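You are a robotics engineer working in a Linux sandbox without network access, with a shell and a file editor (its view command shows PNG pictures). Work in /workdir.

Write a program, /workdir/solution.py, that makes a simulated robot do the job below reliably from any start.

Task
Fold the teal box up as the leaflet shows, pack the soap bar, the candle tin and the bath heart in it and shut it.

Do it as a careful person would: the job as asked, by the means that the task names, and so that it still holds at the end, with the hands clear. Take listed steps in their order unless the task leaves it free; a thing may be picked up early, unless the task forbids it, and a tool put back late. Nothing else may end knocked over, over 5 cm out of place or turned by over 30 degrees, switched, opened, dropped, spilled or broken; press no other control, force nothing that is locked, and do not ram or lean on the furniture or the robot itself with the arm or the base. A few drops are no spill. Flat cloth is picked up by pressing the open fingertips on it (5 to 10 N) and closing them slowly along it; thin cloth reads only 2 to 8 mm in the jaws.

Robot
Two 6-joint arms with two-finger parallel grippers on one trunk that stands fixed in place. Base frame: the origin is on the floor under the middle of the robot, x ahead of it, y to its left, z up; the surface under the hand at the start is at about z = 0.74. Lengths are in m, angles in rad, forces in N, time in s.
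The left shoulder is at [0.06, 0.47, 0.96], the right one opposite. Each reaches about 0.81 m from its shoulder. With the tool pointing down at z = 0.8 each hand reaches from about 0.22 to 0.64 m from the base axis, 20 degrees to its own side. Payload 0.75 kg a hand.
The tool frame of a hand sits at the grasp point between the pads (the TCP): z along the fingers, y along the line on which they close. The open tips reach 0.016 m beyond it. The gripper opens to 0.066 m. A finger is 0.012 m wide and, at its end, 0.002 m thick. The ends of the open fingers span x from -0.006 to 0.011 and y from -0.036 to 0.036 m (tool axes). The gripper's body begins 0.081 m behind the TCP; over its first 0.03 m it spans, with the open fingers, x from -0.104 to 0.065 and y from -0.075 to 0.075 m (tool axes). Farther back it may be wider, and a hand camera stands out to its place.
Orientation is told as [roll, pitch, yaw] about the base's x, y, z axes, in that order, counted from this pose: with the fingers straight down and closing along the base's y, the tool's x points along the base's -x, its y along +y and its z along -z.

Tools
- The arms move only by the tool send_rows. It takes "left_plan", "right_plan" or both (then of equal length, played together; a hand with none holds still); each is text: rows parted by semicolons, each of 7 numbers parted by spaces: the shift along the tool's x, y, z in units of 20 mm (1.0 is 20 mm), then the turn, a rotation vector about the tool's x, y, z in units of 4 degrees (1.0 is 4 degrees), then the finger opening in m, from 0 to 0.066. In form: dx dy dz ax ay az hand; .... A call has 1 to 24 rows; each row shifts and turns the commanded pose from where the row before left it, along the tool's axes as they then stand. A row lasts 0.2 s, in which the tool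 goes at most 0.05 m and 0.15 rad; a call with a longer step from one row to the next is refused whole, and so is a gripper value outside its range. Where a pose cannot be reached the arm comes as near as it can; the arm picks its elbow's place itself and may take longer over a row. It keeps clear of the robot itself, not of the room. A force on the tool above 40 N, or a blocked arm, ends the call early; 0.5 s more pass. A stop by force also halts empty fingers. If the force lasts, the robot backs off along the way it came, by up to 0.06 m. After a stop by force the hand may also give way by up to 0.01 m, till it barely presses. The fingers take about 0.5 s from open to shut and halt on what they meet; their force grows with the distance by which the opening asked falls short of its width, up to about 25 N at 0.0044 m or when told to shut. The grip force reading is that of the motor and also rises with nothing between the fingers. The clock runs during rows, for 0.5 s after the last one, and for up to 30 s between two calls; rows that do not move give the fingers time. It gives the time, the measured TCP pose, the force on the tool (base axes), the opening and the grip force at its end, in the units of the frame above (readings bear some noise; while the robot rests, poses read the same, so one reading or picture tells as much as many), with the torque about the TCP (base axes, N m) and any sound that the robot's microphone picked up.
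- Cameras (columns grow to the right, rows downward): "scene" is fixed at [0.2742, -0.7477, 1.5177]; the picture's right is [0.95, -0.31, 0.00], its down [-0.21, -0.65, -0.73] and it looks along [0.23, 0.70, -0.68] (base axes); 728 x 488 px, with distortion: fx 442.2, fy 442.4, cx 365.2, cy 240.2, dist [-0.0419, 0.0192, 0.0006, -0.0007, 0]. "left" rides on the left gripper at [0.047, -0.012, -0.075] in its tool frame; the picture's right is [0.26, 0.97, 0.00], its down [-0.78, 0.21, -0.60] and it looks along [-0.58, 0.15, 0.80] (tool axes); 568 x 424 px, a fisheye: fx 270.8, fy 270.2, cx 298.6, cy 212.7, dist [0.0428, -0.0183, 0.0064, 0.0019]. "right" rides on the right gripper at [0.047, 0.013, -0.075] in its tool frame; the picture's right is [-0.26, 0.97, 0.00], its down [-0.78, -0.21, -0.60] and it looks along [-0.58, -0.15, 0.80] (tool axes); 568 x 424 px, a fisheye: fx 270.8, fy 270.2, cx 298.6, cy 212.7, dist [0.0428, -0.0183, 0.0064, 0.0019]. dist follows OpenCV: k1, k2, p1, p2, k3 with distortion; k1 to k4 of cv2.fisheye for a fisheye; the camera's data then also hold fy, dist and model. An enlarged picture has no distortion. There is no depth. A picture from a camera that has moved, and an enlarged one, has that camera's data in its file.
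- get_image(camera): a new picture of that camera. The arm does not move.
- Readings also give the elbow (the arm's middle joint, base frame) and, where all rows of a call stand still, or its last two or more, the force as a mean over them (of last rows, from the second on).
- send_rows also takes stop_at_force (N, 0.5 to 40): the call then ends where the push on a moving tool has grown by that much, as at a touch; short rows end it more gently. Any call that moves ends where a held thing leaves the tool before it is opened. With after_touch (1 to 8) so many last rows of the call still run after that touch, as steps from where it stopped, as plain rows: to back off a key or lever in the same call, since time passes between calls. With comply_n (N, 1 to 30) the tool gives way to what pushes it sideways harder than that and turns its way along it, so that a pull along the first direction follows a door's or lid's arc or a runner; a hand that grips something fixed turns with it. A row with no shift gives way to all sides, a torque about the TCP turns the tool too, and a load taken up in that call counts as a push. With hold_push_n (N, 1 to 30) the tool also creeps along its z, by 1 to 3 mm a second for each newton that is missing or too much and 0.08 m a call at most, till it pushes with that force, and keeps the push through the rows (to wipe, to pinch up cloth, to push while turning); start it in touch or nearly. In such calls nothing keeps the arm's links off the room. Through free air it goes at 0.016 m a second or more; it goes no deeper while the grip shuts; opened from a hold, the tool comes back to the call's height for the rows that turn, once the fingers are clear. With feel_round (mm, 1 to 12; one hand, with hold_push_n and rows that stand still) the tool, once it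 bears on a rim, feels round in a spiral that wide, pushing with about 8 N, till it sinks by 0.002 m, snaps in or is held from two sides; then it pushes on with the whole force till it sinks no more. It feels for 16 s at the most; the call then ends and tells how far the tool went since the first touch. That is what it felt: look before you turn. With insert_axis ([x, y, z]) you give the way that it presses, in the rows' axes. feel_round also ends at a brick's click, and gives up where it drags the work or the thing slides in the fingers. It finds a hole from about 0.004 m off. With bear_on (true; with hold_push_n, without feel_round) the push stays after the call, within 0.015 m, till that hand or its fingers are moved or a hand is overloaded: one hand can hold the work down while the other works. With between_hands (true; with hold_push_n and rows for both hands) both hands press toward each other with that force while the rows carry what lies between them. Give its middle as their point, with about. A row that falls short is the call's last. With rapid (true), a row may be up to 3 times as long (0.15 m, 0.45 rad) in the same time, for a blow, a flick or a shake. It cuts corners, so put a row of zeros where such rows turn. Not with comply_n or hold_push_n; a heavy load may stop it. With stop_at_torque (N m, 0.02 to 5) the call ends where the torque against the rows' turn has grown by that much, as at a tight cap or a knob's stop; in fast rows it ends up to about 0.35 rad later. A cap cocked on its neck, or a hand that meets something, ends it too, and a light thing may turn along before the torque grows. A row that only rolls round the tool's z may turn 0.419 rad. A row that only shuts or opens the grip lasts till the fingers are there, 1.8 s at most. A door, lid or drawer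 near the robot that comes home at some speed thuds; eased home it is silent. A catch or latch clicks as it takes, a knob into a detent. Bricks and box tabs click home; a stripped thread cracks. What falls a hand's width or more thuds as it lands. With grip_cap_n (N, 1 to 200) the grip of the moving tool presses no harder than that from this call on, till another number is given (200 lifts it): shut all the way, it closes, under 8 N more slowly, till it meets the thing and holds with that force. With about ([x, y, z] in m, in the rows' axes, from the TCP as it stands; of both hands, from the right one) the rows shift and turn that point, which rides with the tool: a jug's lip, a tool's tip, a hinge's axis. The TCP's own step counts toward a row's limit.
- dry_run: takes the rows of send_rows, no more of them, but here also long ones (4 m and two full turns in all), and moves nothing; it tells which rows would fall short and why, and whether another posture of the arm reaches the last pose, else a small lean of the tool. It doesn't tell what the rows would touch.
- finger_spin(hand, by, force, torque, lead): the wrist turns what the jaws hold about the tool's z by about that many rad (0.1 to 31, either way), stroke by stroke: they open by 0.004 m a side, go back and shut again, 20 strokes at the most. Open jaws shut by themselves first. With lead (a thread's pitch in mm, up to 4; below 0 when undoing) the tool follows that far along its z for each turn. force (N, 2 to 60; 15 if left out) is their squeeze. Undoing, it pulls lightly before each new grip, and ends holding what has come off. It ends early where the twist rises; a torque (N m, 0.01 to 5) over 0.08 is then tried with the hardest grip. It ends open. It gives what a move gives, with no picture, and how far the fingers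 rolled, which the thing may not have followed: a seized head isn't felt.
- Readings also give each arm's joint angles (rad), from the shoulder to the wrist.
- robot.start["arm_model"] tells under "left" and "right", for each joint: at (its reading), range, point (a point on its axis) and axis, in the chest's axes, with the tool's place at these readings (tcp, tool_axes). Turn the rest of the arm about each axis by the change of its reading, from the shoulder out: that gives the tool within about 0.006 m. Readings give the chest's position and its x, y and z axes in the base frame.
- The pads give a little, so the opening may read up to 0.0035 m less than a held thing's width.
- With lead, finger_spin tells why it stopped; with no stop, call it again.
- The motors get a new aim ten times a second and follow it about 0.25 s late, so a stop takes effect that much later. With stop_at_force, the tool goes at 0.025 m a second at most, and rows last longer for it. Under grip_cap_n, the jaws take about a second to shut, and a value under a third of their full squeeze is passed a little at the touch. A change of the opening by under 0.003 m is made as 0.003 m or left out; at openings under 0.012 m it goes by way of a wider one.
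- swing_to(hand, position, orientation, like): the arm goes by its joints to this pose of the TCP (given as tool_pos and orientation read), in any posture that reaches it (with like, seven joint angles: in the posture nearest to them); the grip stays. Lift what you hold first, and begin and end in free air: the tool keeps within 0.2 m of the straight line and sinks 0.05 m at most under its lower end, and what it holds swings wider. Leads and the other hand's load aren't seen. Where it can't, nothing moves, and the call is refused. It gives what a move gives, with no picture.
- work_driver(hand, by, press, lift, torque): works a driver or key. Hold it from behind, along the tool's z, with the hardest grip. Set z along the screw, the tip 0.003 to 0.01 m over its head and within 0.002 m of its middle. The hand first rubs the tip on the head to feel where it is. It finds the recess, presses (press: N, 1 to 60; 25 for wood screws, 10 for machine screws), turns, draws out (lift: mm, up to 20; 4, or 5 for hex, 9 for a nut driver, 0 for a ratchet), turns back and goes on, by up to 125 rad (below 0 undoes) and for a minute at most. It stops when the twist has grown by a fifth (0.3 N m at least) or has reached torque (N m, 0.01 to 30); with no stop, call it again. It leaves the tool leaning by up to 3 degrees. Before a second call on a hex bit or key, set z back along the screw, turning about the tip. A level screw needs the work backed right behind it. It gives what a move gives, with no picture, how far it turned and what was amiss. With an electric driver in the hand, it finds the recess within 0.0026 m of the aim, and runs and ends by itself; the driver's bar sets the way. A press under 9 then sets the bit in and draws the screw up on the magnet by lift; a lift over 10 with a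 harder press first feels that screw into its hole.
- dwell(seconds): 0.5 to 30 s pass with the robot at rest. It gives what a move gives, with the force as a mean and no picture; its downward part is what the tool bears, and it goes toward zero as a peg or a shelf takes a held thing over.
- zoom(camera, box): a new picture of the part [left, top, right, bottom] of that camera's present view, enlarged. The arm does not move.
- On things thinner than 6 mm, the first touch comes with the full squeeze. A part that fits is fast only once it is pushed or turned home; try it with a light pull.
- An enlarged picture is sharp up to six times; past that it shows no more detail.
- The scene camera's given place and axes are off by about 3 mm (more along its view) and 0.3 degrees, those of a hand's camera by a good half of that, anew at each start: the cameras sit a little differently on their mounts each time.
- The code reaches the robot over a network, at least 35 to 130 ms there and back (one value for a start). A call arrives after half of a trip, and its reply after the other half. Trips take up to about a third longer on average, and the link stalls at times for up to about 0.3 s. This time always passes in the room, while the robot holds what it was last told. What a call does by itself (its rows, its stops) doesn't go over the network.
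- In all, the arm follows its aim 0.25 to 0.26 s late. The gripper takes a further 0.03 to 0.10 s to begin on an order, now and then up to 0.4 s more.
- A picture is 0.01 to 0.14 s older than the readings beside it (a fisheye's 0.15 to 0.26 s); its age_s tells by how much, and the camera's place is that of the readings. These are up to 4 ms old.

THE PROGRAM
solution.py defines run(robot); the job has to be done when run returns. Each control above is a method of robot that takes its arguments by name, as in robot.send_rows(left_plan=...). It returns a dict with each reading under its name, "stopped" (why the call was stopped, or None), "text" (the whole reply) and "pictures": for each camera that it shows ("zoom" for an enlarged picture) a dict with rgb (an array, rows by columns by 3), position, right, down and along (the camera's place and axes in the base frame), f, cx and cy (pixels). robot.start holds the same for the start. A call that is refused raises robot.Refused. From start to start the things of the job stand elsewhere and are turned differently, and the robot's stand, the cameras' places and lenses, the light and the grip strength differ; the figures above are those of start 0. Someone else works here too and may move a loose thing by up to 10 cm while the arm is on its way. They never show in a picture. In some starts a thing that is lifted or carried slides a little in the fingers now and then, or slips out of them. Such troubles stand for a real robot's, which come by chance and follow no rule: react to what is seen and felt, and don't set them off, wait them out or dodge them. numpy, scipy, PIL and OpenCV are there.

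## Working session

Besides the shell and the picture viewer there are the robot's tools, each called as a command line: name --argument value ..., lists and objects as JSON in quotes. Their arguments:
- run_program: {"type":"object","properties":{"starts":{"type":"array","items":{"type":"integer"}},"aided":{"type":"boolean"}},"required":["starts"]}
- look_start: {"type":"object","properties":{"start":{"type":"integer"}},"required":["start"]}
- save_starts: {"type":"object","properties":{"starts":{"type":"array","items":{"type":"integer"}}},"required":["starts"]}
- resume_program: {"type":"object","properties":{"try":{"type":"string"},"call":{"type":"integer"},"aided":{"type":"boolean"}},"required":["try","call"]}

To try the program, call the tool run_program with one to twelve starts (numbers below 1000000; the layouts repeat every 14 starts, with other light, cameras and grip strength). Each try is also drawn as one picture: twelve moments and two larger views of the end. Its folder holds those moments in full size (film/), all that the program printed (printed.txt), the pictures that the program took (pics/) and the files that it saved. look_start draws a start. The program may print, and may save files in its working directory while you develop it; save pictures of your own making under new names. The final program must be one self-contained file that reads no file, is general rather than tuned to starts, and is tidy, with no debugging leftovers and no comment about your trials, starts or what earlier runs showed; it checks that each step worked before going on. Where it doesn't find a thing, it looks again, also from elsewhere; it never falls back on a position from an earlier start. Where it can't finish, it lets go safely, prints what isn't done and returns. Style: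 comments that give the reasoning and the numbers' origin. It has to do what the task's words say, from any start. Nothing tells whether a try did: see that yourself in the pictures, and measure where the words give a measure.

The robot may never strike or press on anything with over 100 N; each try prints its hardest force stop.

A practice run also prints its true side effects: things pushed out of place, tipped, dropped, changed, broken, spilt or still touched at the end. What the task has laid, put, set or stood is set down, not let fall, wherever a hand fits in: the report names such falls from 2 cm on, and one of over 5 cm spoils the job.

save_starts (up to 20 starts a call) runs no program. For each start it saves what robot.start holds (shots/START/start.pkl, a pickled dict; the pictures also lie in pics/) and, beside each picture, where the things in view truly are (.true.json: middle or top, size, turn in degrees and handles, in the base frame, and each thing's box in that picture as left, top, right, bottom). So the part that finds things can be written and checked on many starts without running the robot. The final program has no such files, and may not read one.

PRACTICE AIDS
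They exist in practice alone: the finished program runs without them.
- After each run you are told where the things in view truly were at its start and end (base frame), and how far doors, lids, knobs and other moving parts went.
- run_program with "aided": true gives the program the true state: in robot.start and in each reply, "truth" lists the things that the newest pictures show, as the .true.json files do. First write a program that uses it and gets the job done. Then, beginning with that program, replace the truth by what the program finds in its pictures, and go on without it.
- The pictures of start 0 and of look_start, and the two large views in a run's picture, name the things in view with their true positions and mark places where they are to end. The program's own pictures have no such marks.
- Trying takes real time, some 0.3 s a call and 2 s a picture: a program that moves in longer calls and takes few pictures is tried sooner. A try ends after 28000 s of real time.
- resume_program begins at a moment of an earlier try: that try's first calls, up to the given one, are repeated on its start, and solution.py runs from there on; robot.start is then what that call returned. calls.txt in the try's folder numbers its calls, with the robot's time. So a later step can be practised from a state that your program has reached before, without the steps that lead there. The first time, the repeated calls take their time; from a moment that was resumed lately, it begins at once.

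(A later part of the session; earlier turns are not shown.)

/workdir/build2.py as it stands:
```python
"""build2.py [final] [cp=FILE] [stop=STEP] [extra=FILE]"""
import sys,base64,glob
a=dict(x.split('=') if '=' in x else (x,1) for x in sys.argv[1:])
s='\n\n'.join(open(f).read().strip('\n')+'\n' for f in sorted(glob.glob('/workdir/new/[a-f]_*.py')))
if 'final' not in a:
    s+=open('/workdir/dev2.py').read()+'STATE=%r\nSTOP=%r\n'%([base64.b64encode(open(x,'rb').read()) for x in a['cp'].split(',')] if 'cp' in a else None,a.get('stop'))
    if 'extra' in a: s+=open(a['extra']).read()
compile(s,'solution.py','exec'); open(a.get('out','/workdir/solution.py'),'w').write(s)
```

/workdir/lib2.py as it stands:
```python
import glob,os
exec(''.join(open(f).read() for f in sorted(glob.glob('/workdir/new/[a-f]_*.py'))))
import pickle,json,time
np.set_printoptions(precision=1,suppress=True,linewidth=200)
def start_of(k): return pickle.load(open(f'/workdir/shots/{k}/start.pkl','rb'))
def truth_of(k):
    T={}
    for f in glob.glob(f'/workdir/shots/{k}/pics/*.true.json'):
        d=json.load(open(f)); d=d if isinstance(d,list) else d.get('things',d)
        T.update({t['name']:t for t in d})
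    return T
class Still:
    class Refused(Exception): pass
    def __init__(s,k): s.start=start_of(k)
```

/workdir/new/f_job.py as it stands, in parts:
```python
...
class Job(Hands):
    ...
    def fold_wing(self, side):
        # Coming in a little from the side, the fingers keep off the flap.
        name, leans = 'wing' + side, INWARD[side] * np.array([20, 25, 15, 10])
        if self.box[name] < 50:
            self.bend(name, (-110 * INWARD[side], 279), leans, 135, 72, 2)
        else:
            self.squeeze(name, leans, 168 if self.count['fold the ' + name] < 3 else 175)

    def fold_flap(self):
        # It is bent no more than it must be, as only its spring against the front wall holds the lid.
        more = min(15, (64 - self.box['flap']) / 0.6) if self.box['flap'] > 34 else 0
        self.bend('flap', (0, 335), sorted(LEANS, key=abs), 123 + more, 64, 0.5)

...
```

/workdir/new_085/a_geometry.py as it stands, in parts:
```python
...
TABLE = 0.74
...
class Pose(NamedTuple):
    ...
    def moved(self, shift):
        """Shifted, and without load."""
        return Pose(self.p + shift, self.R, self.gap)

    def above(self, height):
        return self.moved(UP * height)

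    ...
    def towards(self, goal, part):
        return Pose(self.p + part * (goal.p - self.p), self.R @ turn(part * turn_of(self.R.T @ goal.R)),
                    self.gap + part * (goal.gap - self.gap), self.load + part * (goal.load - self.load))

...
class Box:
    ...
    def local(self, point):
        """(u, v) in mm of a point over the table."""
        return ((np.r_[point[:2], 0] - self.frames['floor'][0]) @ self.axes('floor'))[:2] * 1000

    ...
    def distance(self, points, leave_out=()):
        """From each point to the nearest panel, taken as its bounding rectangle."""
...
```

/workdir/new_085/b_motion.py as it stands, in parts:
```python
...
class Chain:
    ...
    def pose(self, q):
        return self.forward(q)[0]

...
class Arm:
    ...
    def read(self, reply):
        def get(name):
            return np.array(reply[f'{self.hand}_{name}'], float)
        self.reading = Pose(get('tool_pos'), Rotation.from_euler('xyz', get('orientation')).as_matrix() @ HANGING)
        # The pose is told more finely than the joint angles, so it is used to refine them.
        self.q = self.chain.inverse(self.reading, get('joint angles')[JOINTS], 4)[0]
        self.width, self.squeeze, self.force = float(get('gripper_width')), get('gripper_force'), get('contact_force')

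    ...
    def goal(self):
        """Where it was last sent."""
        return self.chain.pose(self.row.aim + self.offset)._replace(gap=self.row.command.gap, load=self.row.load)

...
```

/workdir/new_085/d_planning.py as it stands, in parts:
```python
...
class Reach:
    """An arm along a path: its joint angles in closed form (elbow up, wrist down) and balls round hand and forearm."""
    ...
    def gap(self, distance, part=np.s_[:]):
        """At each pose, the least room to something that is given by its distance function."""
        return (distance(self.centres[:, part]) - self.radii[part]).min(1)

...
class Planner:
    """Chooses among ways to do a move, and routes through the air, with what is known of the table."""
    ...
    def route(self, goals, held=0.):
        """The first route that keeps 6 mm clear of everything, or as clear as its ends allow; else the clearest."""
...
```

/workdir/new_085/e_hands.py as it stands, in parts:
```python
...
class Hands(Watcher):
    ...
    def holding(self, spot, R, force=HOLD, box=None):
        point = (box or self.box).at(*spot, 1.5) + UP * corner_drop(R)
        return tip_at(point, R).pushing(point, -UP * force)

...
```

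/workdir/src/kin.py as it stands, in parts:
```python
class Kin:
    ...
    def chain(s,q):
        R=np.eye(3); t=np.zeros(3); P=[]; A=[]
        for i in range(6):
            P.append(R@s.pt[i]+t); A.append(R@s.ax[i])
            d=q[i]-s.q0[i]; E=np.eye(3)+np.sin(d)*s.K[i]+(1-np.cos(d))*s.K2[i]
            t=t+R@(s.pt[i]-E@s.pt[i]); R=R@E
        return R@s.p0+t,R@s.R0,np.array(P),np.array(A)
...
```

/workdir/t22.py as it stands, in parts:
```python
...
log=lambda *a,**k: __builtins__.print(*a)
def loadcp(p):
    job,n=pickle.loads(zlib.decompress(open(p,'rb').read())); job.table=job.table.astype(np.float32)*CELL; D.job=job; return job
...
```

```bash
cd /workdir && cat new/b_motion.py; ls runs/085_start208 | head -80; grep -n -A14 '^#38[3-9]\|^#39[0-2]' runs/085_start208/moves.txt | cut -c1-220 | head -60
```

```text
# ---------------------------------------------------------------- the arms

JOINTS = [0, 1, 3, 4, 5, 6]     # the third of the seven joint readings never moves
# Measured on the arms: how far each joint stops short of its aim by friction, and its stiffness in N m / rad.
FRICTION = np.radians([0.30, 0.55, 0.50, 0.20, 0.15, 0.30])
STIFFNESS = np.array([78., 240, 245, 42, 75, 20])


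class Chain:
    """Kinematics of one arm, from robot.start['arm_model']."""

    def __init__(self, start, hand):
        model, axes, chest = start['arm_model'][hand], np.array(start['chest axes']), np.array(start['chest position'])
        self.zero, self.limits = np.array(model['at'])[JOINTS], np.array(model['range'])[JOINTS]
        self.points = np.array(model['point'])[JOINTS] @ axes + chest
        self.axes = np.array([unit(axis) for axis in np.array(model['axis'])[JOINTS] @ axes])
        left, _, right = np.linalg.svd((np.array(model['tool_axes']) @ axes).T)
        self.tool = Pose(np.array(model['tcp']) @ axes + chest, left @ right)

    def forward(self, q):
        """The tool's pose and its Jacobian."""
        R, shift, points, axes = np.eye(3), np.zeros(3), [], []
        for point, axis, angle in zip(self.points, self.axes, q - self.zero):
            points.append(R @ point + shift)
            axes.append(R @ axis)
            step = turn(axis * angle)
            shift, R = shift + R @ (point - step @ point), R @ step
        pose = Pose(R @ self.tool.p + shift, R @ self.tool.R)
        return pose, np.vstack([np.cross(axes, pose.p - points).T, np.transpose(axes)])

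    def pose(self, q):
        return self.forward(q)[0]

    def inverse(self, goal, q, rounds=30):
        """Joint angles near q for a pose, and what is left of the error (a radian counts as the hand's 0.2 m)."""
        for _ in range(rounds):
            pose, J = self.forward(q)
            error = np.r_[goal.p - pose.p, 0.2 * turn_of(goal.R @ pose.R.T)]
            if np.linalg.norm(error) < 2e-5:
                break
            J[3:] *= 0.2
            step = np.linalg.solve(J.T @ J + 1e-5 * np.eye(6), J.T @ error)
            q = np.clip(q + step * min(1, 0.4 / np.abs(step).max()), *self.limits.T)
        return q, np.linalg.norm(error)


class Row(NamedTuple):
    command: Pose          # what the robot is told, in the frame of its own readings
    aim: np.ndarray        # the joint readings that this should lead to
    sense: np.ndarray      # the way each joint last turned
    load: np.ndarray


class Arm:
    """One arm's readings, and what is known of their errors."""

    def __init__(self, start, hand):
        self.hand, self.chain = hand, Chain(start, hand)
        self.offset = np.zeros(6)     # true joint angles minus their readings
        self.mount = np.zeros(6)      # shift and turn of the camera on the hand
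        self.sag = np.zeros(6)        # how far the joints have lately come to rest short of their command
        self.read(start)
        self.halt(OPEN)

    def read(self, reply):
        def get(name):
            return np.array(reply[f'{self.hand}_{name}'], float)
        self.reading = Pose(get('tool_pos'), Rotation.from_euler('xyz', get('orientation')).as_matrix() @ HANGING)
        # The pose is told more finely than the joint angles, so it is used to refine them.
        self.q = self.chain.inverse(self.reading, get('joint angles')[JOINTS], 4)[0]
        self.width, self.squeeze, self.force = float(get('gripper_width')), get('gripper_force'), get('contact_force')

    def halt(self, gap):
        """After a stop the robot's command is where the hand stands."""
        self.row = Row(self.reading.opened(gap), self.q, np.zeros(6), np.zeros(6))

    def tool(self):
        """Where the hand truly is."""
        return self.chain.pose(self.q + self.offset).opened(self.width)

    def goal(self):
        """Where it was last sent."""
        return self.chain.pose(self.row.aim + self.offset)._replace(gap=self.row.command.gap, load=self.row.load)

    def lag(self):
        """How far the hand has stayed behind its goal, against the way that it pushes."""
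        return (self.goal().p - self.tool().p) @ unit(self.row.load[:3])

    def tip(self, pad=None):
        tool = self.tool()
        return tool.p - tip_at(np.zeros(3), tool.R, tool.gap, pad).p

    def rows(self, poses):
        """Commands that lead the soft joints by their sag, by their friction and by what the wanted push bends."""
        aim, sense, rows = self.row.aim, self.row.sense, []
        resting = aim if self.row.load.any() else self.q
        for pose in poses:
            true, error = self.chain.inverse(pose, aim + self.offset)
            if error > 0.004:
                raise Trouble(f'the {self.hand} hand cannot reach its goal')
            aim = true - self.offset
            moving = np.abs(aim - resting) > 0.0006
            sense, resting = np.where(moving, np.sign(aim - resting), sense), np.where(moving, aim, resting)
            lead = self.sag + FRICTION * sense + self.chain.forward(true)[1].T @ pose.load / STIFFNESS
            rows.append(Row(self.chain.pose(aim + lead).opened(np.clip(pose.gap, 0, OPEN)), aim, sense, pose.load))
        return rows

    def plan_text(self, rows):
        lines = []
        for a, b in zip([self.row] + rows, rows):
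            a, b = a.command, b.command
            numbers = np.r_[a.R.T @ (b.p - a.p) / 0.02, np.degrees(turn_of(a.R.T @ b.R)) / 4, b.gap]
            lines.append(' '.join(f'{x:.5f}' for x in numbers))
        return '; '.join(lines)


def pieces_needed(pairs, metres, radians):
    """Into how many steps the longest of some moves has to be cut; a push grows by 6 N a step at most."""
    sizes = [max(np.r_[np.divide(a.apart(b), (metres, radians)), np.linalg.norm(b.load[:3] - a.load[:3]) / 6])
             for a, b in pairs]
    return max(1, int(np.ceil(max(sizes))))


class Rig:
    """The robot, addressed in the true base frame."""

    def __init__(self, robot):
        self.robot = robot
        self.arms = {hand: Arm(robot.start, hand) for hand in HANDS}
        self.scene_error = np.zeros(6)
        self.clicks = 0

    def call(self, tool, **arguments):
        try:
            reply = getattr(self.robot, tool)(**arguments)
        except self.robot.Refused as refusal:
            raise Trouble(f'{tool} was refused: {refusal}') from refusal
        self.clicks += sum(line.count('click') for line in reply['text'].split('\n') if line.startswith('heard'))
        if tool != 'get_image':
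            for arm in self.arms.values():
                arm.read(reply)
        return reply

    def wait(self, seconds):
        self.call('dwell', seconds=seconds)

    def move(self, paths, speed=0.1, spin=0.55, rest=0, learn=True, cap=None, carrying=False):
        """Play a pose or a list of poses for each hand, together, then `rest` rows that stand still.

        A hand that is left out keeps its push. With `learn`, hands that end free and unloaded update their sag.
        """
        paths = {**{hand: arm.goal() for hand, arm in self.arms.items() if arm.row.load.any()}, **paths}
        paths = {hand: [path] if isinstance(path, Pose) else path for hand, path in paths.items()}
        poses = {hand: [self.arms[hand].goal()] for hand in paths}
        for leg in range(max(map(len, paths.values()))):
            ends = {hand: (poses[hand][-1], path[min(leg, len(path) - 1)]) for hand, path in paths.items()}
            count = pieces_needed(ends.values(), speed * 0.2, spin * 0.2)
            for hand, (a, b) in ends.items():
                poses[hand] += [a.towards(b, (k + 1) / count) for k in range(count)]
        arms = [self.arms[hand] for hand in paths]
        todo = list(zip(*(arm.rows(poses[arm.hand][1:] + poses[arm.hand][-1:] * rest) for arm in arms)))
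        while todo:
            before = [arm.q for arm in arms]
            todo = self.send(arms, todo, cap, carrying)
        for arm, q in zip(arms, before):
            if learn and not arm.row.load.any():
                # A joint that hardly moved may just be stuck in its friction, so its error counts less.
                gain = np.where(np.abs(arm.q - q) > 0.002, 0.6, 0.4)
                arm.sag = np.clip(arm.sag + gain * (arm.row.aim - arm.q), -0.03, 0.03)

    def send(self, arms, todo, cap, carrying):
        """Send as many of the rows as one call takes; gives back the others."""
        split, last = [], [arm.row for arm in arms]
        for rows in todo:
            # The lead jumps where a joint turns round, which may take a row over its limits of 0.05 m and 0.15 rad.
            count = pieces_needed([(a.command, b.command) for a, b in zip(last, rows)], 0.048, 0.145)
            split += [[b._replace(command=a.command.towards(b.command, (k + 1) / count).opened(b.command.gap))
                       for a, b in zip(last, rows)] for k in range(count)]
            last = rows
        size = int(np.ceil(len(split) / np.ceil(len(split) / 24)))
        plans = {f'{arm.hand}_plan': arm.plan_text(list(rows)) for arm, rows in zip(arms, zip(*split[:size]))}
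        reply = self.call('send_rows', **plans, **({'grip_cap_n': cap} if cap else {}))
        for arm, row in zip(arms, split[size - 1]):
            arm.row = row
        stop = reply['stopped'] or ('a pose is out of reach' if 'out of reach' in reply['text'] else None)
        if not stop:
            return split[size:]
        where = re.search(r'row (\d+)', stop)
        if 'left the tool' in stop and where and not carrying:
            # Card that slides off a finger stops the call like a lost load; go on from that row.
            for arm in self.arms.values():
                arm.row = arm.row._replace(command=arm.reading.opened(arm.row.command.gap))
            return split[min(int(where.group(1)), size - 1):]
        for arm in self.arms.values():
            arm.halt(arm.row.command.gap if carrying else arm.width)
        raise Trouble(stop)

    def picture(self, name):
        picture = self.call('get_image', camera=name)['pictures'][name]
        return View(name, picture, self.arms.get(name)).posed(self)


calls.txt
cp0027.pkl
cp0042.pkl
cp0045.pkl
cp0064.pkl
cp0081.pkl
cp0091.pkl
cp0101.pkl
cp0113.pkl
cp0128.pkl
cp0138.pkl
cp0148.pkl
cp0160.pkl
cp0176.pkl
cp0191.pkl
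cp0206.pkl
cp0221.pkl
cp0236.pkl
cp0249.pkl
cp0293.pkl
cp0301.pkl
cp0314.pkl
cp0332.pkl
cp0349.pkl
cp0366.pkl
cp0384.pkl
cp0392.pkl
cp0410.pkl
cp0418.pkl
cp0426.pkl
cp0444.pkl
cp0467.pkl
cp0488.pkl
cp0502.pkl
cp0521.pkl
cp0534.pkl
cp0547.pkl
cp0560.pkl
cp0573.pkl
cp0586.pkl
cp0599.pkl
film
film.png
log.txt
moves.txt
pics
printed.txt
solution.py
v0003_s.pkl
v0004_l.pkl
v0005_r.pkl
v0007_l.pkl
v0008_r.pkl
v0010_l.pkl
v0011_r.pkl
v0013_l.pkl
v0014_r.pkl
v0016_l.pkl
v0017_r.pkl
v0020_l.pkl
v0021_r.pkl
v0023_l.pkl
v0024_r.pkl
v0026_l.pkl
v0027_r.pkl
v0030_r.pkl
v0041_l.pkl
v0042_r.pkl
v0043_s.pkl
v0044_l.pkl
v0045_r.pkl
v0048_r.pkl
v0060_r.pkl
v0063_l.pkl
v0064_r.pkl
v0066_l.pkl
v0078_l.pkl
v0080_l.pkl
v0081_r.pkl
v0083_l.pkl
368:#385 travel:1263 | r uvz [128 447 254] err [-1 -2  0] F [1 0 1] w 59.8 sq 0 | l uvz [  86 -190  205] err [0 0 2] F [ 3 -2  0] w 33.0 sq 0
369:#386 travel:1263 | r uvz [ 91 273 138] err [-2  4  0] F [0 0 2] w 53.8 sq 0 | l uvz [ 0  1 83] err [ 0 -1  0] F [-3  4  0] w 0.0 sq 26
370-==    #387 wrongness 0.041 approach:1422
371-== PRINT #387 Backing off: the box is not where it was.
372:#388 back_off:2269 | l uvz [ 0  1 83] err [0 0 0] F [-4  4  0] w 0.0 sq 26 | r uvz [ 93 273 136] err [-2  1 -2] F [ 0 -1  2] w 63.8 sq 0
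373:#389 back_off:2273 | l uvz [  0   0 157] err [ 0  1 -6] F [ 0  0 -1] w 0.0 sq 26 | r uvz [ 99 329 179] err [2 0 2] F [-1  0 -2] w 63.8 sq 0
374:#390 travel:1263 | l uvz [   9 -181  243] err [ 0  1 -1] F [ 3 -3  1] w 65.5 sq 0 | r uvz [  5 415 295] err [ 0 -1  1] F [ 1  1 -2] w 63.8 sq 0
375-==   look #392 876s (374,46,178.0) w0.000
376-   cpu 3.4
377-== #392 fold the wingR clear_away bath heart
378-#393 travel:1263 | l uvz [  85 -262   95] err [ 2 -1  1] F [ 3 -2  0] w 65.5 sq 0
379-#395 travel:1263 | l uvz [  87 -264   74] err [ 0 -1  0] F [-1 -1  1] w 65.5 sq 0
380-#396 carry:2059 | l uvz [  88 -263   37] err [-1 -2  0] F [0 0 2] w 65.5 sq 0
381-#397 carry:2062 | l uvz [  87 -264   13] err [ 0 -1  0] F [1 0 2] w 65.5 sq 0
382-#398 carry:2062 | l uvz [  87 -264    3] err [ 0 -2 -1] F [0 0 0] w 65.5 sq 0
383-#399 carry:2065 | l uvz [  88 -267    3] err [-1  1 -1] F [2 0 0] w 42.8 sq 10
384-#400 set_down:2085 | l uvz [  87 -265   80] err [ 0 -1  1] F [ 0  0 -4] w 42.8 sq 10
385-#401 travel:1263 | l uvz [  92 -295   79] err [0 0 0] F [ 2 -1 -2] w 42.8 sq 10
386-#402 set_down:2100 | l uvz [  93 -294   14] err [-1 -2  0] F [1 0 1] w 42.8 sq 10
387-#403 set_down:2101 | l uvz [  92 -295    4] err [ 0 -1 -1] F [-1  0  2] w 42.8 sq 10
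388-#404 set_down:2103 | l uvz [  92 -294    4] err [ 0 -1  0] F [ 1 -2 -2] w 50.8 sq 0
```

```bash
cd /workdir && cat t22.py; cat t25.py; cat exp/k1.py; sed -n 1,255p new/a_geometry.py
```

```text
import sys,glob,pickle,zlib,os
os.system('python3 build2.py out=/tmp/dv.py'); exec(open('/tmp/dv.py').read())
log=lambda *a,**k: __builtins__.print(*a)
def loadcp(p):
    job,n=pickle.loads(zlib.decompress(open(p,'rb').read())); job.table=job.table.astype(np.float32)*CELL; D.job=job; return job
if __name__=='__main__':
  for p in ('runs/080_start129/cp0240.pkl','runs/080_start125/cp0285.pkl'):
    j=loadcp(p); h=j.lid_hand; j.box=j.box.folded(flap=16)
    for flip in (1,-1):
        log('raise',flip,tight(j,h,j.under_flap((0,flip),j.rising(0,112)),Box(j.box.pose))[0])
    j.box=j.box.folded(back=35,lid=6)
    for n,sg in (('wingR',1),('wingL',-1)):
        for flip in (1,-1):
            for lean in (20,35,45):
                log(n,flip,lean,tight(j,h,j.pinching(n,(108*sg,279),(-sg*lean,flip),np.linspace(0,155,6)),None,(n,'lid','flap'))[0])
    j.box=j.box.folded(wingL=92,wingR=92)
    for flip in (1,-1):
        for lean in (-30,-15,0,15,30):
            log('flap',flip,lean,tight(j,h,j.pinching('flap',(0,335),(lean,flip),np.linspace(15,123,6)),None,('lid','flap'))[0])
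    j.box=j.box.folded(wingL=72,wingR=72,flap=0)
    for n,sg in (('wingR',1),('wingL',-1)):
        for flip in (1,-1):
            log('squeeze',n,flip,tight(j,h,[j.squeezing(n,(-sg*20,flip),a) for a in np.linspace(45,170,6)],None,(n,'lid','flap'))[0])
from t22 import *
class Got(Exception): pass
def bp(self,hand,options,helpers,box=None,touch=(),helper_touch=()):
    import t22; t22.log=lambda *a,**k:None
    a,b=BP(self,hand,options,helpers,box,touch,helper_touch); A=[x for x in options if x.choice is a][0]; B=[x for x in helpers if x.choice is b][0]
    m={**self.margins(hand,A.path,box,touch,B.path),**{'H'+k:v for k,v in self.margins(other(hand),B.path,box,helper_touch).items()}}
    raise Got(' '.join('%s=%.1f'%(k[:8].replace(' ','_'),v) for k,v in m.items() if v<0.05))
BP=Planner.best_pair; Planner.best_pair=bp
for p in ('runs/080_start129/cp0240.pkl','runs/080_start125/cp0285.pkl'):
    j=loadcp(p)
    for dx,dy,yaw,back,lid in ((0,0,0,36,6),(-0.04,0,0,36,6),(0.02,0,0,36,6),(0,0,0,25,3),(-0.04,0,0,25,3),(0,0,0,48,12),(0,0.04,0,40,8),(0,-0.04,0,40,8),(0,0,8,36,6),(0,0,-8,36,6)):
        base=j.box.placed(j.stations[PUSHED_OUT]+[dx,dy*SIGN[j.lid_hand],np.radians(yaw)]).folded(back=back,lid=lid); near,far=('R','L')[::j.near]; out=[]
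        for tag,ang,act in (('bF',{'flap':18},lambda:j.fold_wing(far)),('sF',{'wing'+far:73},lambda:j.fold_wing(far)),('bN',{'wing'+far:95},lambda:j.fold_wing(near)),('sN',{'wing'+far:95,'wing'+near:73},lambda:j.fold_wing(near)),('fl',{'wingL':95,'wingR':95},j.fold_flap)):
            j.box=base.folded({'flap':0,'wingL':0,'wingR':0,**ang})
            try: act()
            except Got as g: out+=['%s: %s'%(tag,g)]*bool(str(g))
        __builtins__.print(dx,dy,yaw,back+lid,' | '.join(out))
@wrap_method(Rig,'wait')
def _(old,self,seconds):
    old(self,seconds)
    if D.job.locked and not D.job.packed:
        now={}
        for c in ('scene',D.job.front_hand,D.job.lid_hand): self.picture(c); now.update(D.now)
        log('   held #%d'%D.n,' '.join('%s %.0f'%(short(n),now[n]) for n in ('back','lid','flap','wingL','wingR') if n in now),'F',self.arms[D.job.lid_hand].force,'w %.1f'%(self.arms[D.job.lid_hand].width*1000))
@wrap_method(Job,'attempt')
def _(old,self,action,*a):
    if max([v for k,v in self.count.items() if 'wing' in str(k) or 'flap' in str(k)]+[self.count['raise the back wall']-1])>5: raise SystemExit
    old(self,action,*a)
"""Fold the teal mailer box, pack the soap bar, the candle tin and the bath heart in it, and shut it.

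The flat blank first serves as a target to calibrate the arms and the cameras. From then on a loop looks at the box,
fits a model of its hinged panels to the pictures and does the first step that is still missing, so that every step is
checked, and done again if it did not take. Card springs back, so each crease is folded well past its final angle
while the other hand holds the box.

Lengths are in m and forces in N, but places on the blank are in mm; angles of creases and leans are in degrees.
"""
import itertools
import re
from collections import Counter
from functools import partial
from typing import NamedTuple

import cv2
import numpy as np
from scipy.ndimage import binary_fill_holes
from scipy.optimize import least_squares
from scipy.spatial.distance import cdist
from scipy.spatial.transform import Rotation

HANDS = ('left', 'right')
SIGN = {'left': 1, 'right': -1}      # the side of y on which each arm stands
TABLE = 0.74
OPEN = 0.066
TIP = 0.016                          # the finger ends lie this far beyond the TCP ...
TIP_X = 0.0035                       # ... and their middle this far along the tool's x
UP = np.array([0., 0., 1.])
HANGING = np.diag([-1., 1., -1.])    # the tool's axes at orientation (0, 0, 0)


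class Trouble(Exception):
    """A step went wrong; the hands back off and the box is looked at again."""


class Stuck(Exception):
    """The job cannot go on."""


# ---------------------------------------------------------------- poses

def turn(vector):
    """Rotation matrix of a rotation vector."""
    return cv2.Rodrigues(np.array(vector, float))[0]


def turn_of(matrix):
    return Rotation.from_matrix(matrix).as_rotvec()


def unit(vector):
    return vector / np.linalg.norm(vector)


def wrap(angle):
    return (angle + np.pi) % (2 * np.pi) - np.pi


def cos_sin(degrees):
    return np.cos(np.radians(degrees)), np.sin(np.radians(degrees))


def compass(vector):
    return np.degrees(np.arctan2(vector[1], vector[0]))


def other(hand):
    return HANDS[1 - HANDS.index(hand)]


class Pose(NamedTuple):
    """A goal for a hand: TCP, tool axes, finger opening, and the force and torque that it is to exert there."""
    p: np.ndarray
    R: np.ndarray
    gap: float = 0.
    load: np.ndarray = np.zeros(6)

    def moved(self, shift):
        """Shifted, and without load."""
        return Pose(self.p + shift, self.R, self.gap)

    def above(self, height):
        return self.moved(UP * height)

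    def slack(self):
        return self.above(0)

    def opened(self, gap):
        return self._replace(gap=gap)

    def pushing(self, point, force):
        return self._replace(load=self.load + np.r_[force, np.cross(point - self.p, force)])

    def towards(self, goal, part):
        return Pose(self.p + part * (goal.p - self.p), self.R @ turn(part * turn_of(self.R.T @ goal.R)),
                    self.gap + part * (goal.gap - self.gap), self.load + part * (goal.load - self.load))

    def apart(self, goal):
        """Distance and angle to another pose."""
        return np.linalg.norm(goal.p - self.p), np.linalg.norm(turn_of(self.R.T @ goal.R))


def pointing(heading, lean, roll=0.):
    """Tool axes with the fingers leaning from straight down towards a compass heading."""
    return turn(UP * np.radians(heading)) @ turn([0, -np.radians(lean), 0]) @ HANGING @ turn(UP * np.radians(roll))


def closing(line, lean=0., flip=1, down=-UP):
    """Tool axes that close along a line; the fingers point `down` as far as they can, then lean about that line."""
    y = unit(line) * flip
    z = turn(unit(line) * np.radians(lean)) @ unit(down - y * (y @ down))
    return np.c_[np.cross(y, z), y, z]


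def tip_at(point, R, gap=0., pad=None):
    """Pose with the middle of the finger ends at a point; with `pad`, the end of the finger that faces that way."""
    offset = R @ [TIP_X, 0, TIP]
    if pad is not None:
        offset = offset - R[:, 1] * np.sign(R[:, 1] @ pad) * gap / 2
    return Pose(point - offset, R, gap)


def corner_drop(R, pad=None):
    """How far the lowest corner of a leaning finger end (about 10 by 2 mm) lies under the point placed by tip_at."""
    across = abs(R[2, 1]) if pad is None else max(0, R[2, 1] * np.sign(R[:, 1] @ pad))
    return 0.0052 * abs(R[2, 0]) + 0.0017 * across


# ---------------------------------------------------------------- the box

HALF = 0.0015     # half the thickness of the board


class Panel(NamedTuple):
    parent: str
    crease: np.ndarray     # a point on the crease that joins it to its parent
    axis: np.ndarray       # it folds up about this direction
    outline: np.ndarray


def blank_panels():
    """The die-cut blank, measured in enlarged pictures: u across (+u is side 'R'), v from the front to the lid."""
    def mirrored(points):
        return [(-u, v) for u, v in points[::-1]]

    def add(name, parent, crease, outward, points):
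        panels[name] = Panel(parent, np.r_[crease, 0] / 1000, np.cross(np.r_[outward, 0], UP),
                             np.c_[points, np.zeros(len(points))] / 1000)

    panels = {}
    for name, parent, v, half in (
            ('floor', None, 0, [(86.5, -91.5), (86.5, 91.5)]),
            ('front', 'floor', -91.5, [(87.5, -142.6), (87.5, -91.5)]),
            ('top', 'front', -142.6, [(83.5, -149.3), (83.5, -142.6)]),
            ('inner', 'top', -149.3,
             [(29.5, -197.3), (32, -200.3), (62, -200.3), (64.8, -197.3), (80.2, -197.3), (83.3, -149.3)]),
            ('back', 'floor', 91.5, [(86.3, 91.5), (86.3, 142.6)]),
            ('lid', 'back', 142.6, [(81.9, 142.6), (81.9, 315.6)]),
            ('flap', 'lid', 315.6, [(76.5, 315.6), (64.8, 357.6)])):
        add(name, parent, (0, v), (0, np.sign(v)), half + mirrored(half))
    for sign, side, arrange in ((1, 'R', list), (-1, 'L', mirrored)):
        add('side' + side, 'floor', (86.5 * sign, 0), (sign, 0),
            arrange([(86.5, -88.3), (136.8, -88.3), (136.8, 88.3), (86.5, 88.3)]))
        add('front ear' + side, 'side' + side, (112 * sign, -88.3), (0, -1),
            arrange([(89.7, -146.8), (124.9, -146.8), (134.8, -127.3), (134.8, -88.3), (89.7, -88.3)]))
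        add('back ear' + side, 'side' + side, (112 * sign, 88.3), (0, 1),
            arrange([(89.7, 88.3), (134.8, 88.3), (134.8, 126), (124.9, 146), (89.7, 146)]))
        add('wing' + side, 'lid', (81.9 * sign, 229), (sign, 0),
            arrange([(81.9, 148.3), (90.3, 150.6), (98.8, 156.3), (107.3, 165.7), (115.8, 179), (124.2, 195.4),
                     (124.2, 291.2), (81.9, 308)]))
    return panels


PANELS = blank_panels()
PANEL_LOW = np.array([panel.outline.min(0) for panel in PANELS.values()])
PANEL_HIGH = np.array([panel.outline.max(0) for panel in PANELS.values()])


class Box:
    """The floor's place on the table (x, y, yaw in rad) and the creases' angles (0 flat, 90 folded)."""

    def __init__(self, pose, angles=()):
        self.pose = np.array(pose, float)
        self.angles = {**dict.fromkeys(PANELS, 0.), **dict(angles)}
        self.frames = {'floor': (np.r_[self.pose[:2], TABLE + HALF], turn(UP * self.pose[2]))}
        for name, panel in PANELS.items():
            if panel.parent:
                origin, R = self.frames[panel.parent]
                fold = turn(panel.axis * np.radians(self.angles[name]))
                self.frames[name] = origin + R @ (panel.crease - fold @ panel.crease), R @ fold

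    def __getitem__(self, name):
        return self.angles[name]

    def folded(self, angles=(), **more):
        return Box(self.pose, {**self.angles, **dict(angles), **more})

    def placed(self, pose):
        return Box(pose, self.angles)

    def at(self, name, u, v, w=0.):
        """The point of a panel that lies at (u, v) on the flat blank, w mm towards the inside from mid-board."""
        origin, R = self.frames[name]
        return origin + R @ [u, v, w] / 1000

    def axes(self, name):
        return self.frames[name][1]

    @property
    def lid_angle(self):
        """Between the lid and the table."""
        return self['back'] + self['lid']

    def local(self, point):
        """(u, v) in mm of a point over the table."""
        return ((np.r_[point[:2], 0] - self.frames['floor'][0]) @ self.axes('floor'))[:2] * 1000

    def crease(self, name, along=0.):
        """A point `along` mm on a panel's crease, and there the parent's outward direction and inner normal."""
        panel = PANELS[name]
        origin, R = self.frames[panel.parent]
        return origin + R @ (panel.crease + np.abs(panel.axis) * along / 1000), R @ np.cross(UP, panel.axis), R[:, 2]

    def corners(self):
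        return np.vstack([origin + PANELS[name].outline @ R.T for name, (origin, R) in self.frames.items()])

    def distance(self, points, leave_out=()):
        """From each point to the nearest panel, taken as its bounding rectangle."""
        nearest = np.full(points.shape[:-1], 1.)
        for (name, (origin, R)), low, high in zip(self.frames.items(), PANEL_LOW, PANEL_HIGH):
            if name not in leave_out:
                local = (points - origin) @ R
                nearest = np.minimum(nearest, np.linalg.norm(local - np.clip(local, low, high), axis=-1))
        return nearest


def depth_of(name):
    """From a panel's crease to its far edge."""
    panel = PANELS[name]
    return ((panel.outline - panel.crease) @ np.cross(UP, panel.axis)).max()


def rim_pieces(length):
    """The outlines in pieces: start, end, outward direction, panel number, and whether the piece is a cut edge."""
    pieces = []
    for number, (name, panel) in enumerate(PANELS.items()):
        creases = [p for p in PANELS.values() if p.parent == name or (p is panel and p.parent)]
        for a, b in zip(panel.outline, np.roll(panel.outline, -1, 0)):
            cut = not any(np.abs(np.cross([a - p.crease, b - p.crease], p.axis)).max() < 1e-4 for p in creases)
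            points = np.linspace(a, b, int(np.linalg.norm(b - a) / length) + 2)
            pieces += [(p, q, np.cross(unit(b - a), UP), number, cut) for p, q in zip(points, points[1:])]
    return [np.array(column) for column in zip(*pieces)]
```

```bash
cd /workdir && ls runs/085_start208/v038* runs/085_start208/v039*; python3 view2.py 2 700 run=085_start208 383 384 387 391
```

```text
runs/085_start208/v0380_l.pkl
runs/085_start208/v0381_r.pkl
runs/085_start208/v0383_l.pkl
runs/085_start208/v0384_r.pkl
runs/085_start208/v0387_r.pkl
runs/085_start208/v0391_l.pkl
runs/085_start208/v0392_r.pkl
runs/085_start208/v0394_l.pkl
```

View /workdir/pics/s.png

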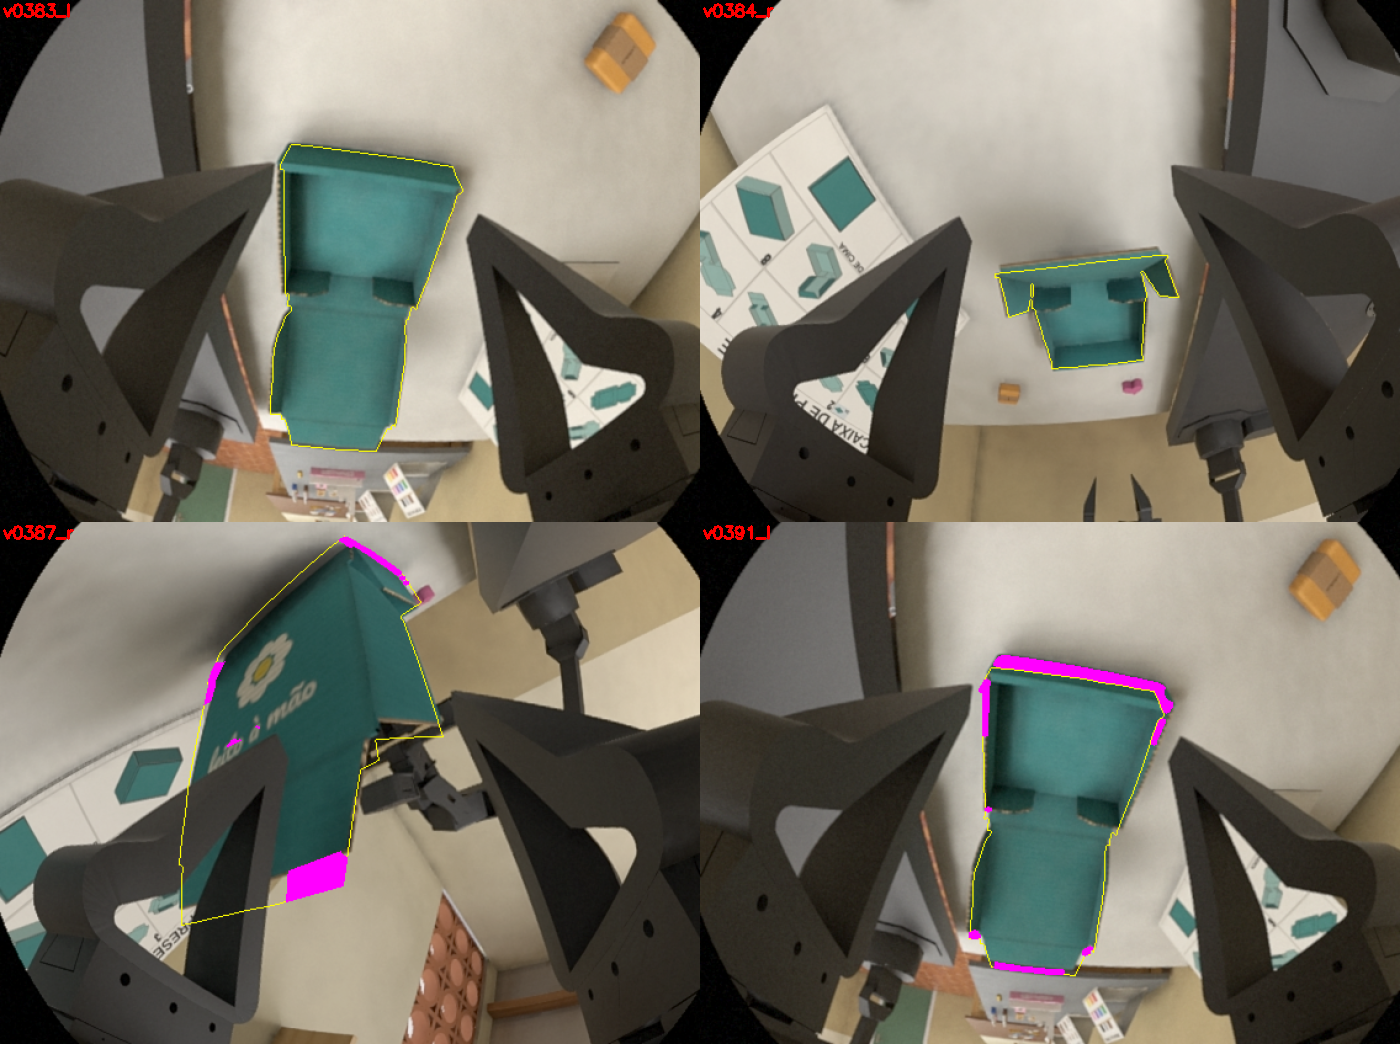

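```bash
cd /workdir && cat > t26.py <<'EOF'
from t22 import *
class Got(Exception): pass
P=__builtins__.print
def tr(self,goals,held=0.):
    lack,legs=self.route(goals,held)
    now={h:a.goal() for h,a in self.arms.items()}
    h=self.lid_hand
    path=[now[h]]+[p for leg in legs for p in leg[h]]
    arm=Reach(h,path)
    P(' lack %.1f legs %d steps %d'%(lack*1000,len(legs),len(path)),'q0',np.degrees(arm.q[0]).round(),'q1',np.degrees(arm.q[-1]).round())
    d=self.box.distance(arm.centres)-arm.radii
    P('  box room',(d.min(1)*1000).round().astype(int).tolist()[-16:])
    P('  ball    ',d.argmin(1).tolist()[-16:])
    P('  tip',[ (np.r_[self.box.local(p.p),(p.p[2]-TABLE)*1000]).round().astype(int).tolist() for p in path[-16::3]])
    raise Got
Planner.travel=tr
import re
for s in (200,201,202,203,204,205,206,207,208,209,210,213):
    L=open('runs/085_start%d/log.txt'%s).read()
    ns=re.findall(r'^#(\d+) fold the wing',L,re.M)
    j=loadcp('runs/085_start%d/cp%04d.pkl'%(s,int(ns[3])))
    near,far=('R','L')[::j.near]
    P(s,j.box.pose.round(3),round(j.box.lid_angle))
    try: j.fold_wing(near)
    except Got: pass
EOF
python3 t26.py 2>&1 | grep -v '^   plan'
```

```text
200 [0.4 0.  3.2] 42
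Traceback (most recent call last):
  File "/workdir/t26.py", line 24, in <module>
    try: j.fold_wing(near)
         ~~~~~~~~~~~^^^^^^
  File "<string>", line 2213, in fold_wing
  File "<string>", line 1866, in squeeze
  File "<string>", line 1830, in reach_in
  File "<string>", line 1420, in approach
  File "/workdir/t26.py", line 5, in tr
    lack,legs=self.route(goals,held)
              ~~~~~~~~~~^^^^^^^^^^^^
  File "<string>", line 2349, in <lambda>
  File "<string>", line 2408, in _
  File "/workdir/t22.py", line 3, in <lambda>
    log=lambda *a,**k: __builtins__.print(*a)
                       ^^^^^^^^^^^^^^^^^^
AttributeError: 'dict' object has no attribute 'print'
```

```bash
cd /workdir && sed -i 's/^log=lambda \*a,\*\*k: __builtins__.print(\*a)/import builtins\nlog=lambda *a,**k: builtins.print(*a)/' t22.py && sed -i 's/P=__builtins__.print/P=builtins.print/' t26.py && python3 t26.py 2>&1 | cut -c1-230
```

```text
200 [0.4 0.  3.2] 42
   route approach:1420 lack -2.8 legs 2
 lack -2.8 legs 2 steps 20 q0 [ 14.  -9. 102.   5.  86. -84.] q1 [   1.   13.  154.   96.   69. -147.]
  box room [153, 156, 159, 160, 138, 117, 96, 77, 59, 43, 28, 16, 9, 13, 20, 29]
  ball     [4, 4, 0, 0, 0, 0, 4, 4, 4, 4, 4, 4, 4, 4, 4, 4]
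  tip [[43, 426, 277], [54, 443, 266], [55, 386, 236], [61, 341, 210], [72, 310, 180], [90, 293, 143]]
201 [0.4 0.  3.3] 42
   route approach:1420 lack -10.8 legs 2
 lack -10.8 legs 2 steps 18 q0 [ 14.  -9. 102.   5.  86. -84.] q1 [  -4.   18.  140.   83.   72. -138.]
  box room [141, 141, 143, 146, 151, 158, 134, 111, 89, 69, 50, 34, 21, 17, 22, 28]
  ball     [4, 4, 4, 4, 4, 4, 4, 4, 4, 4, 4, 4, 4, 4, 4, 4]
  tip [[81, 394, 291], [90, 418, 273], [88, 415, 254], [81, 363, 218], [81, 322, 184], [90, 293, 144]]
202 [0.4 0.  3.1] 43
   route approach:1420 lack -0.6 legs 2
 lack -0.6 legs 2 steps 21 q0 [ 14.  -9. 102.   5.  86. -84.] q1 [   5.   11.  153.   99.   67. -144.]
  box room [161, 163, 164, 143, 123, 103, 84, 67, 52, 37, 24, 12, 7, 11, 19, 28]
  ball     [4, 0, 0, 0, 0, 4, 4, 4, 4, 4, 4, 4, 4, 4, 4, 4]
  tip [[51, 435, 274], [55, 425, 260], [58, 372, 235], [64, 331, 212], [73, 304, 184], [90, 290, 147]]
203 [0.4 0.  3.1] 43
   route approach:1420 lack 0.9 legs 2
 lack 0.9 legs 2 steps 23 q0 [ 14.  -9. 102.   5.  86. -84.] q1 [   5.   10.  157.  103.   67. -148.]
  box room [172, 170, 150, 131, 114, 99, 84, 70, 57, 43, 30, 17, 5, 6, 16, 28]
  ball     [4, 4, 4, 4, 4, 4, 4, 4, 4, 4, 4, 4, 4, 4, 4, 4]
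  tip [[113, 449, 272], [111, 413, 257], [97, 368, 242], [87, 332, 222], [83, 306, 190], [90, 292, 145]]
204 [0.4 0.  3.2] 42
   route approach:1420 lack -5.5 legs 2
 lack -5.5 legs 2 steps 20 q0 [ 14.  -9. 102.   5.  86. -84.] q1 [   0.   15.  148.   93.   69. -144.]
  box room [153, 156, 160, 162, 141, 120, 99, 80, 63, 47, 32, 19, 12, 14, 21, 29]
  ball     [4, 4, 4, 0, 0, 4, 4, 4, 4, 4, 4, 4, 4, 4, 4, 4]
  tip [[63, 425, 277], [70, 444, 266], [67, 389, 236], [70, 345, 209], [76, 313, 179], [90, 294, 142]]
205 [0.4 0.  3.1] 42
   route approach:1420 lack -2.1 legs 2
 lack -2.1 legs 2 steps 20 q0 [ 14.  -9. 102.   5.  86. -84.] q1 [   3.   14.  152.   99.   69. -146.]
  box room [158, 161, 164, 165, 142, 120, 99, 79, 61, 45, 30, 17, 8, 11, 19, 29]
  ball     [4, 4, 0, 0, 0, 4, 4, 4, 4, 4, 4, 4, 4, 4, 4, 4]
  tip [[51, 432, 277], [59, 448, 266], [59, 389, 238], [64, 342, 212], [73, 311, 181], [90, 294, 142]]
206 [0.4 0.  3.2] 41
   route approach:1420 lack -1.9 legs 2
 lack -1.9 legs 2 steps 20 q0 [ 14.  -9. 102.   5.  86. -84.] q1 [   1.   15.  153.   96.   70. -147.]
  box room [155, 158, 160, 162, 140, 119, 97, 78, 60, 44, 29, 16, 8, 11, 19, 29]
  ball     [4, 4, 0, 0, 0, 4, 4, 4, 4, 4, 4, 4, 4, 4, 4, 4]
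  tip [[48, 429, 276], [58, 446, 266], [58, 389, 236], [63, 343, 209], [73, 312, 179], [90, 294, 141]]
207 [ 0.4 -0.  -0. ] 43
   route approach:1420 lack -1.2 legs 2
 lack -1.2 legs 2 steps 21 q0 [ 14.  -9. 102.   5.  86. -84.] q1 [   3.   11.  154.   97.   68. -145.]
  box room [157, 160, 161, 162, 140, 118, 97, 78, 60, 44, 29, 16, 7, 11, 18, 28]
  ball     [0, 0, 4, 4, 4, 4, 0, 0, 0, 0, 0, 0, 0, 0, 0, 0]
  tip [[-45, 430, 277], [-54, 444, 268], [-55, 385, 239], [-61, 338, 214], [-72, 307, 184], [-90, 291, 146]]
208 [0.4 0.  3.1] 43
   route approach:1420 lack 0.3 legs 2
 lack 0.3 legs 2 steps 22 q0 [ 14.  -9. 102.   5.  86. -84.] q1 [   8.   10.  156.  105.   67. -147.]
  box room [178, 175, 154, 135, 118, 102, 87, 73, 59, 46, 32, 18, 6, 6, 16, 28]
  ball     [4, 4, 4, 4, 4, 4, 4, 4, 4, 4, 4, 4, 4, 4, 4, 4]
  tip [[114, 455, 273], [113, 417, 258], [98, 370, 244], [88, 333, 224], [84, 306, 192], [90, 291, 146]]
209 [0.4 0.  3.1] 43
   route approach:1420 lack 0.5 legs 2
 lack 0.5 legs 2 steps 22 q0 [ 14.  -9. 102.   5.  86. -84.] q1 [   4.   10.  156.  102.   67. -146.]
  box room [171, 170, 169, 147, 128, 110, 93, 78, 63, 49, 35, 21, 7, 6, 16, 28]
  ball     [4, 4, 4, 4, 4, 4, 4, 4, 4, 4, 4, 4, 4, 4, 4, 4]
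  tip [[104, 447, 276], [120, 427, 262], [102, 377, 245], [90, 337, 224], [84, 308, 192], [90, 292, 145]]
210 [0.4 0.  3.1] 42
   route approach:1420 lack -2.6 legs 2
 lack -2.6 legs 2 steps 20 q0 [ 14.  -9. 102.   5.  86. -84.] q1 [   0.   13.  153.   95.   70. -148.]
  box room [151, 154, 158, 160, 138, 116, 95, 76, 59, 43, 28, 16, 9, 12, 20, 29]
  ball     [4, 4, 0, 0, 0, 4, 4, 4, 4, 4, 4, 4, 4, 4, 4, 4]
  tip [[44, 424, 277], [54, 441, 267], [55, 385, 237], [62, 340, 210], [72, 310, 181], [90, 293, 144]]
213 [ 0.4 -0.   0. ] 42
   route approach:1420 lack 1.0 legs 2
 lack 1.0 legs 2 steps 23 q0 [ 14.  -9. 102.   5.  86. -84.] q1 [   3.   12.  156.  102.   69. -148.]
  box room [233, 241, 248, 225, 204, 183, 163, 143, 123, 102, 80, 56, 31, 5, 5, 28]
  ball     [0, 0, 0, 0, 0, 0, 0, 0, 0, 0, 0, 0, 0, 0, 0, 0]
  tip [[-104, 448, 368], [-113, 431, 372], [-81, 382, 331], [-63, 338, 283], [-63, 307, 220], [-90, 293, 143]]
```

```bash
cd /workdir && cat > t27.py <<'EOF'
from t22 import *
import t22,re
P=builtins.print
t22.log=lambda *a,**k:None
class Got(Exception): pass
BP=Planner.best_pair
def bp(self,hand,options,helpers,box=None,touch=(),helper_touch=()):
    raise Got(BP(self,hand,options,helpers,box,touch,helper_touch))
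Planner.best_pair=bp
def fine(path): return [a.towards(b,t) for a,b in zip(path,path[1:]) for t in (0,.33,.67)]+[path[-1]]
for s in (200,201,203,208,209,213):
    L=open('runs/085_start%d/log.txt'%s).read()
    ns=re.findall(r'^#(\d+) fold the (wing.|flap) $',L,re.M)
    ns=ns[:4]+ns[-1:]
    for n,what in ns:
        j=loadcp('runs/085_start%d/cp%04d.pkl'%(s,int(n))); h=j.lid_hand
        if s==200 and n==ns[0][0]: P(np.degrees(j.arms[h].chain.limits).round().tolist())
        try: j.fold_flap() if what=='flap' else j.fold_wing(what[-1])
        except Got as g: path,held=g.args[0]
        hold=j.holding(*held); out=[]
        for back in (0.05,0.07,0.09,0.11):
            goal=path[0].moved(-path[0].R[:,2]*back)
            lack,legs=j.route({h:goal,j.front_hand:hold.above(0.08)})
            pp=fine([j.arms[h].goal()]+[p for leg in legs for p in leg[h]]); arm=Reach(h,pp)
            out.append('%d: room %2.0f n%d el %.0f sh %.0f st %.0f'%(back*100,arm.gap(j.box.distance).min()*1000,len(legs),np.degrees(arm.q[:,2].max()),np.degrees(arm.q[:,1].min()),arm.gap(from_stand).min()*1000))
        P(s,what,round(j.box[what]),' | '.join(out))
EOF
python3 t27.py 2>&1 | grep -v '^   ' | cut -c1-230
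```

```text
[[-175.0, 175.0], [-104.0, 70.0], [2.0, 178.0], [-175.0, 175.0], [-105.0, 126.0], [-175.0, 175.0]]
200 wingL 0 5: room 24 n1 el 102 sh -9 st 250 | 7: room 33 n1 el 102 sh -9 st 250 | 9: room 45 n1 el 102 sh -9 st 250 | 11: room 59 n1 el 102 sh -9 st 250
200 wingL 74 5: room 10 n1 el 102 sh -9 st 236 | 7: room  8 n1 el 102 sh -9 st 238 | 9: room 17 n1 el 102 sh -9 st 239 | 11: room 31 n1 el 102 sh -9 st 241
200 wingR 0 5: room  6 n1 el 155 sh -16 st 83 | 7: room 17 n1 el 155 sh -21 st 91 | 9: room 37 n1 el 155 sh -25 st 99 | 11: room 57 n1 el 154 sh -29 st 106
Traceback (most recent call last):
  File "/workdir/t27.py", line 23, in <module>
  File "<string>", line 2349, in <lambda>
  File "<string>", line 2408, in _
  File "<string>", line 2345, in who
ValueError: call stack is not deep enough
```

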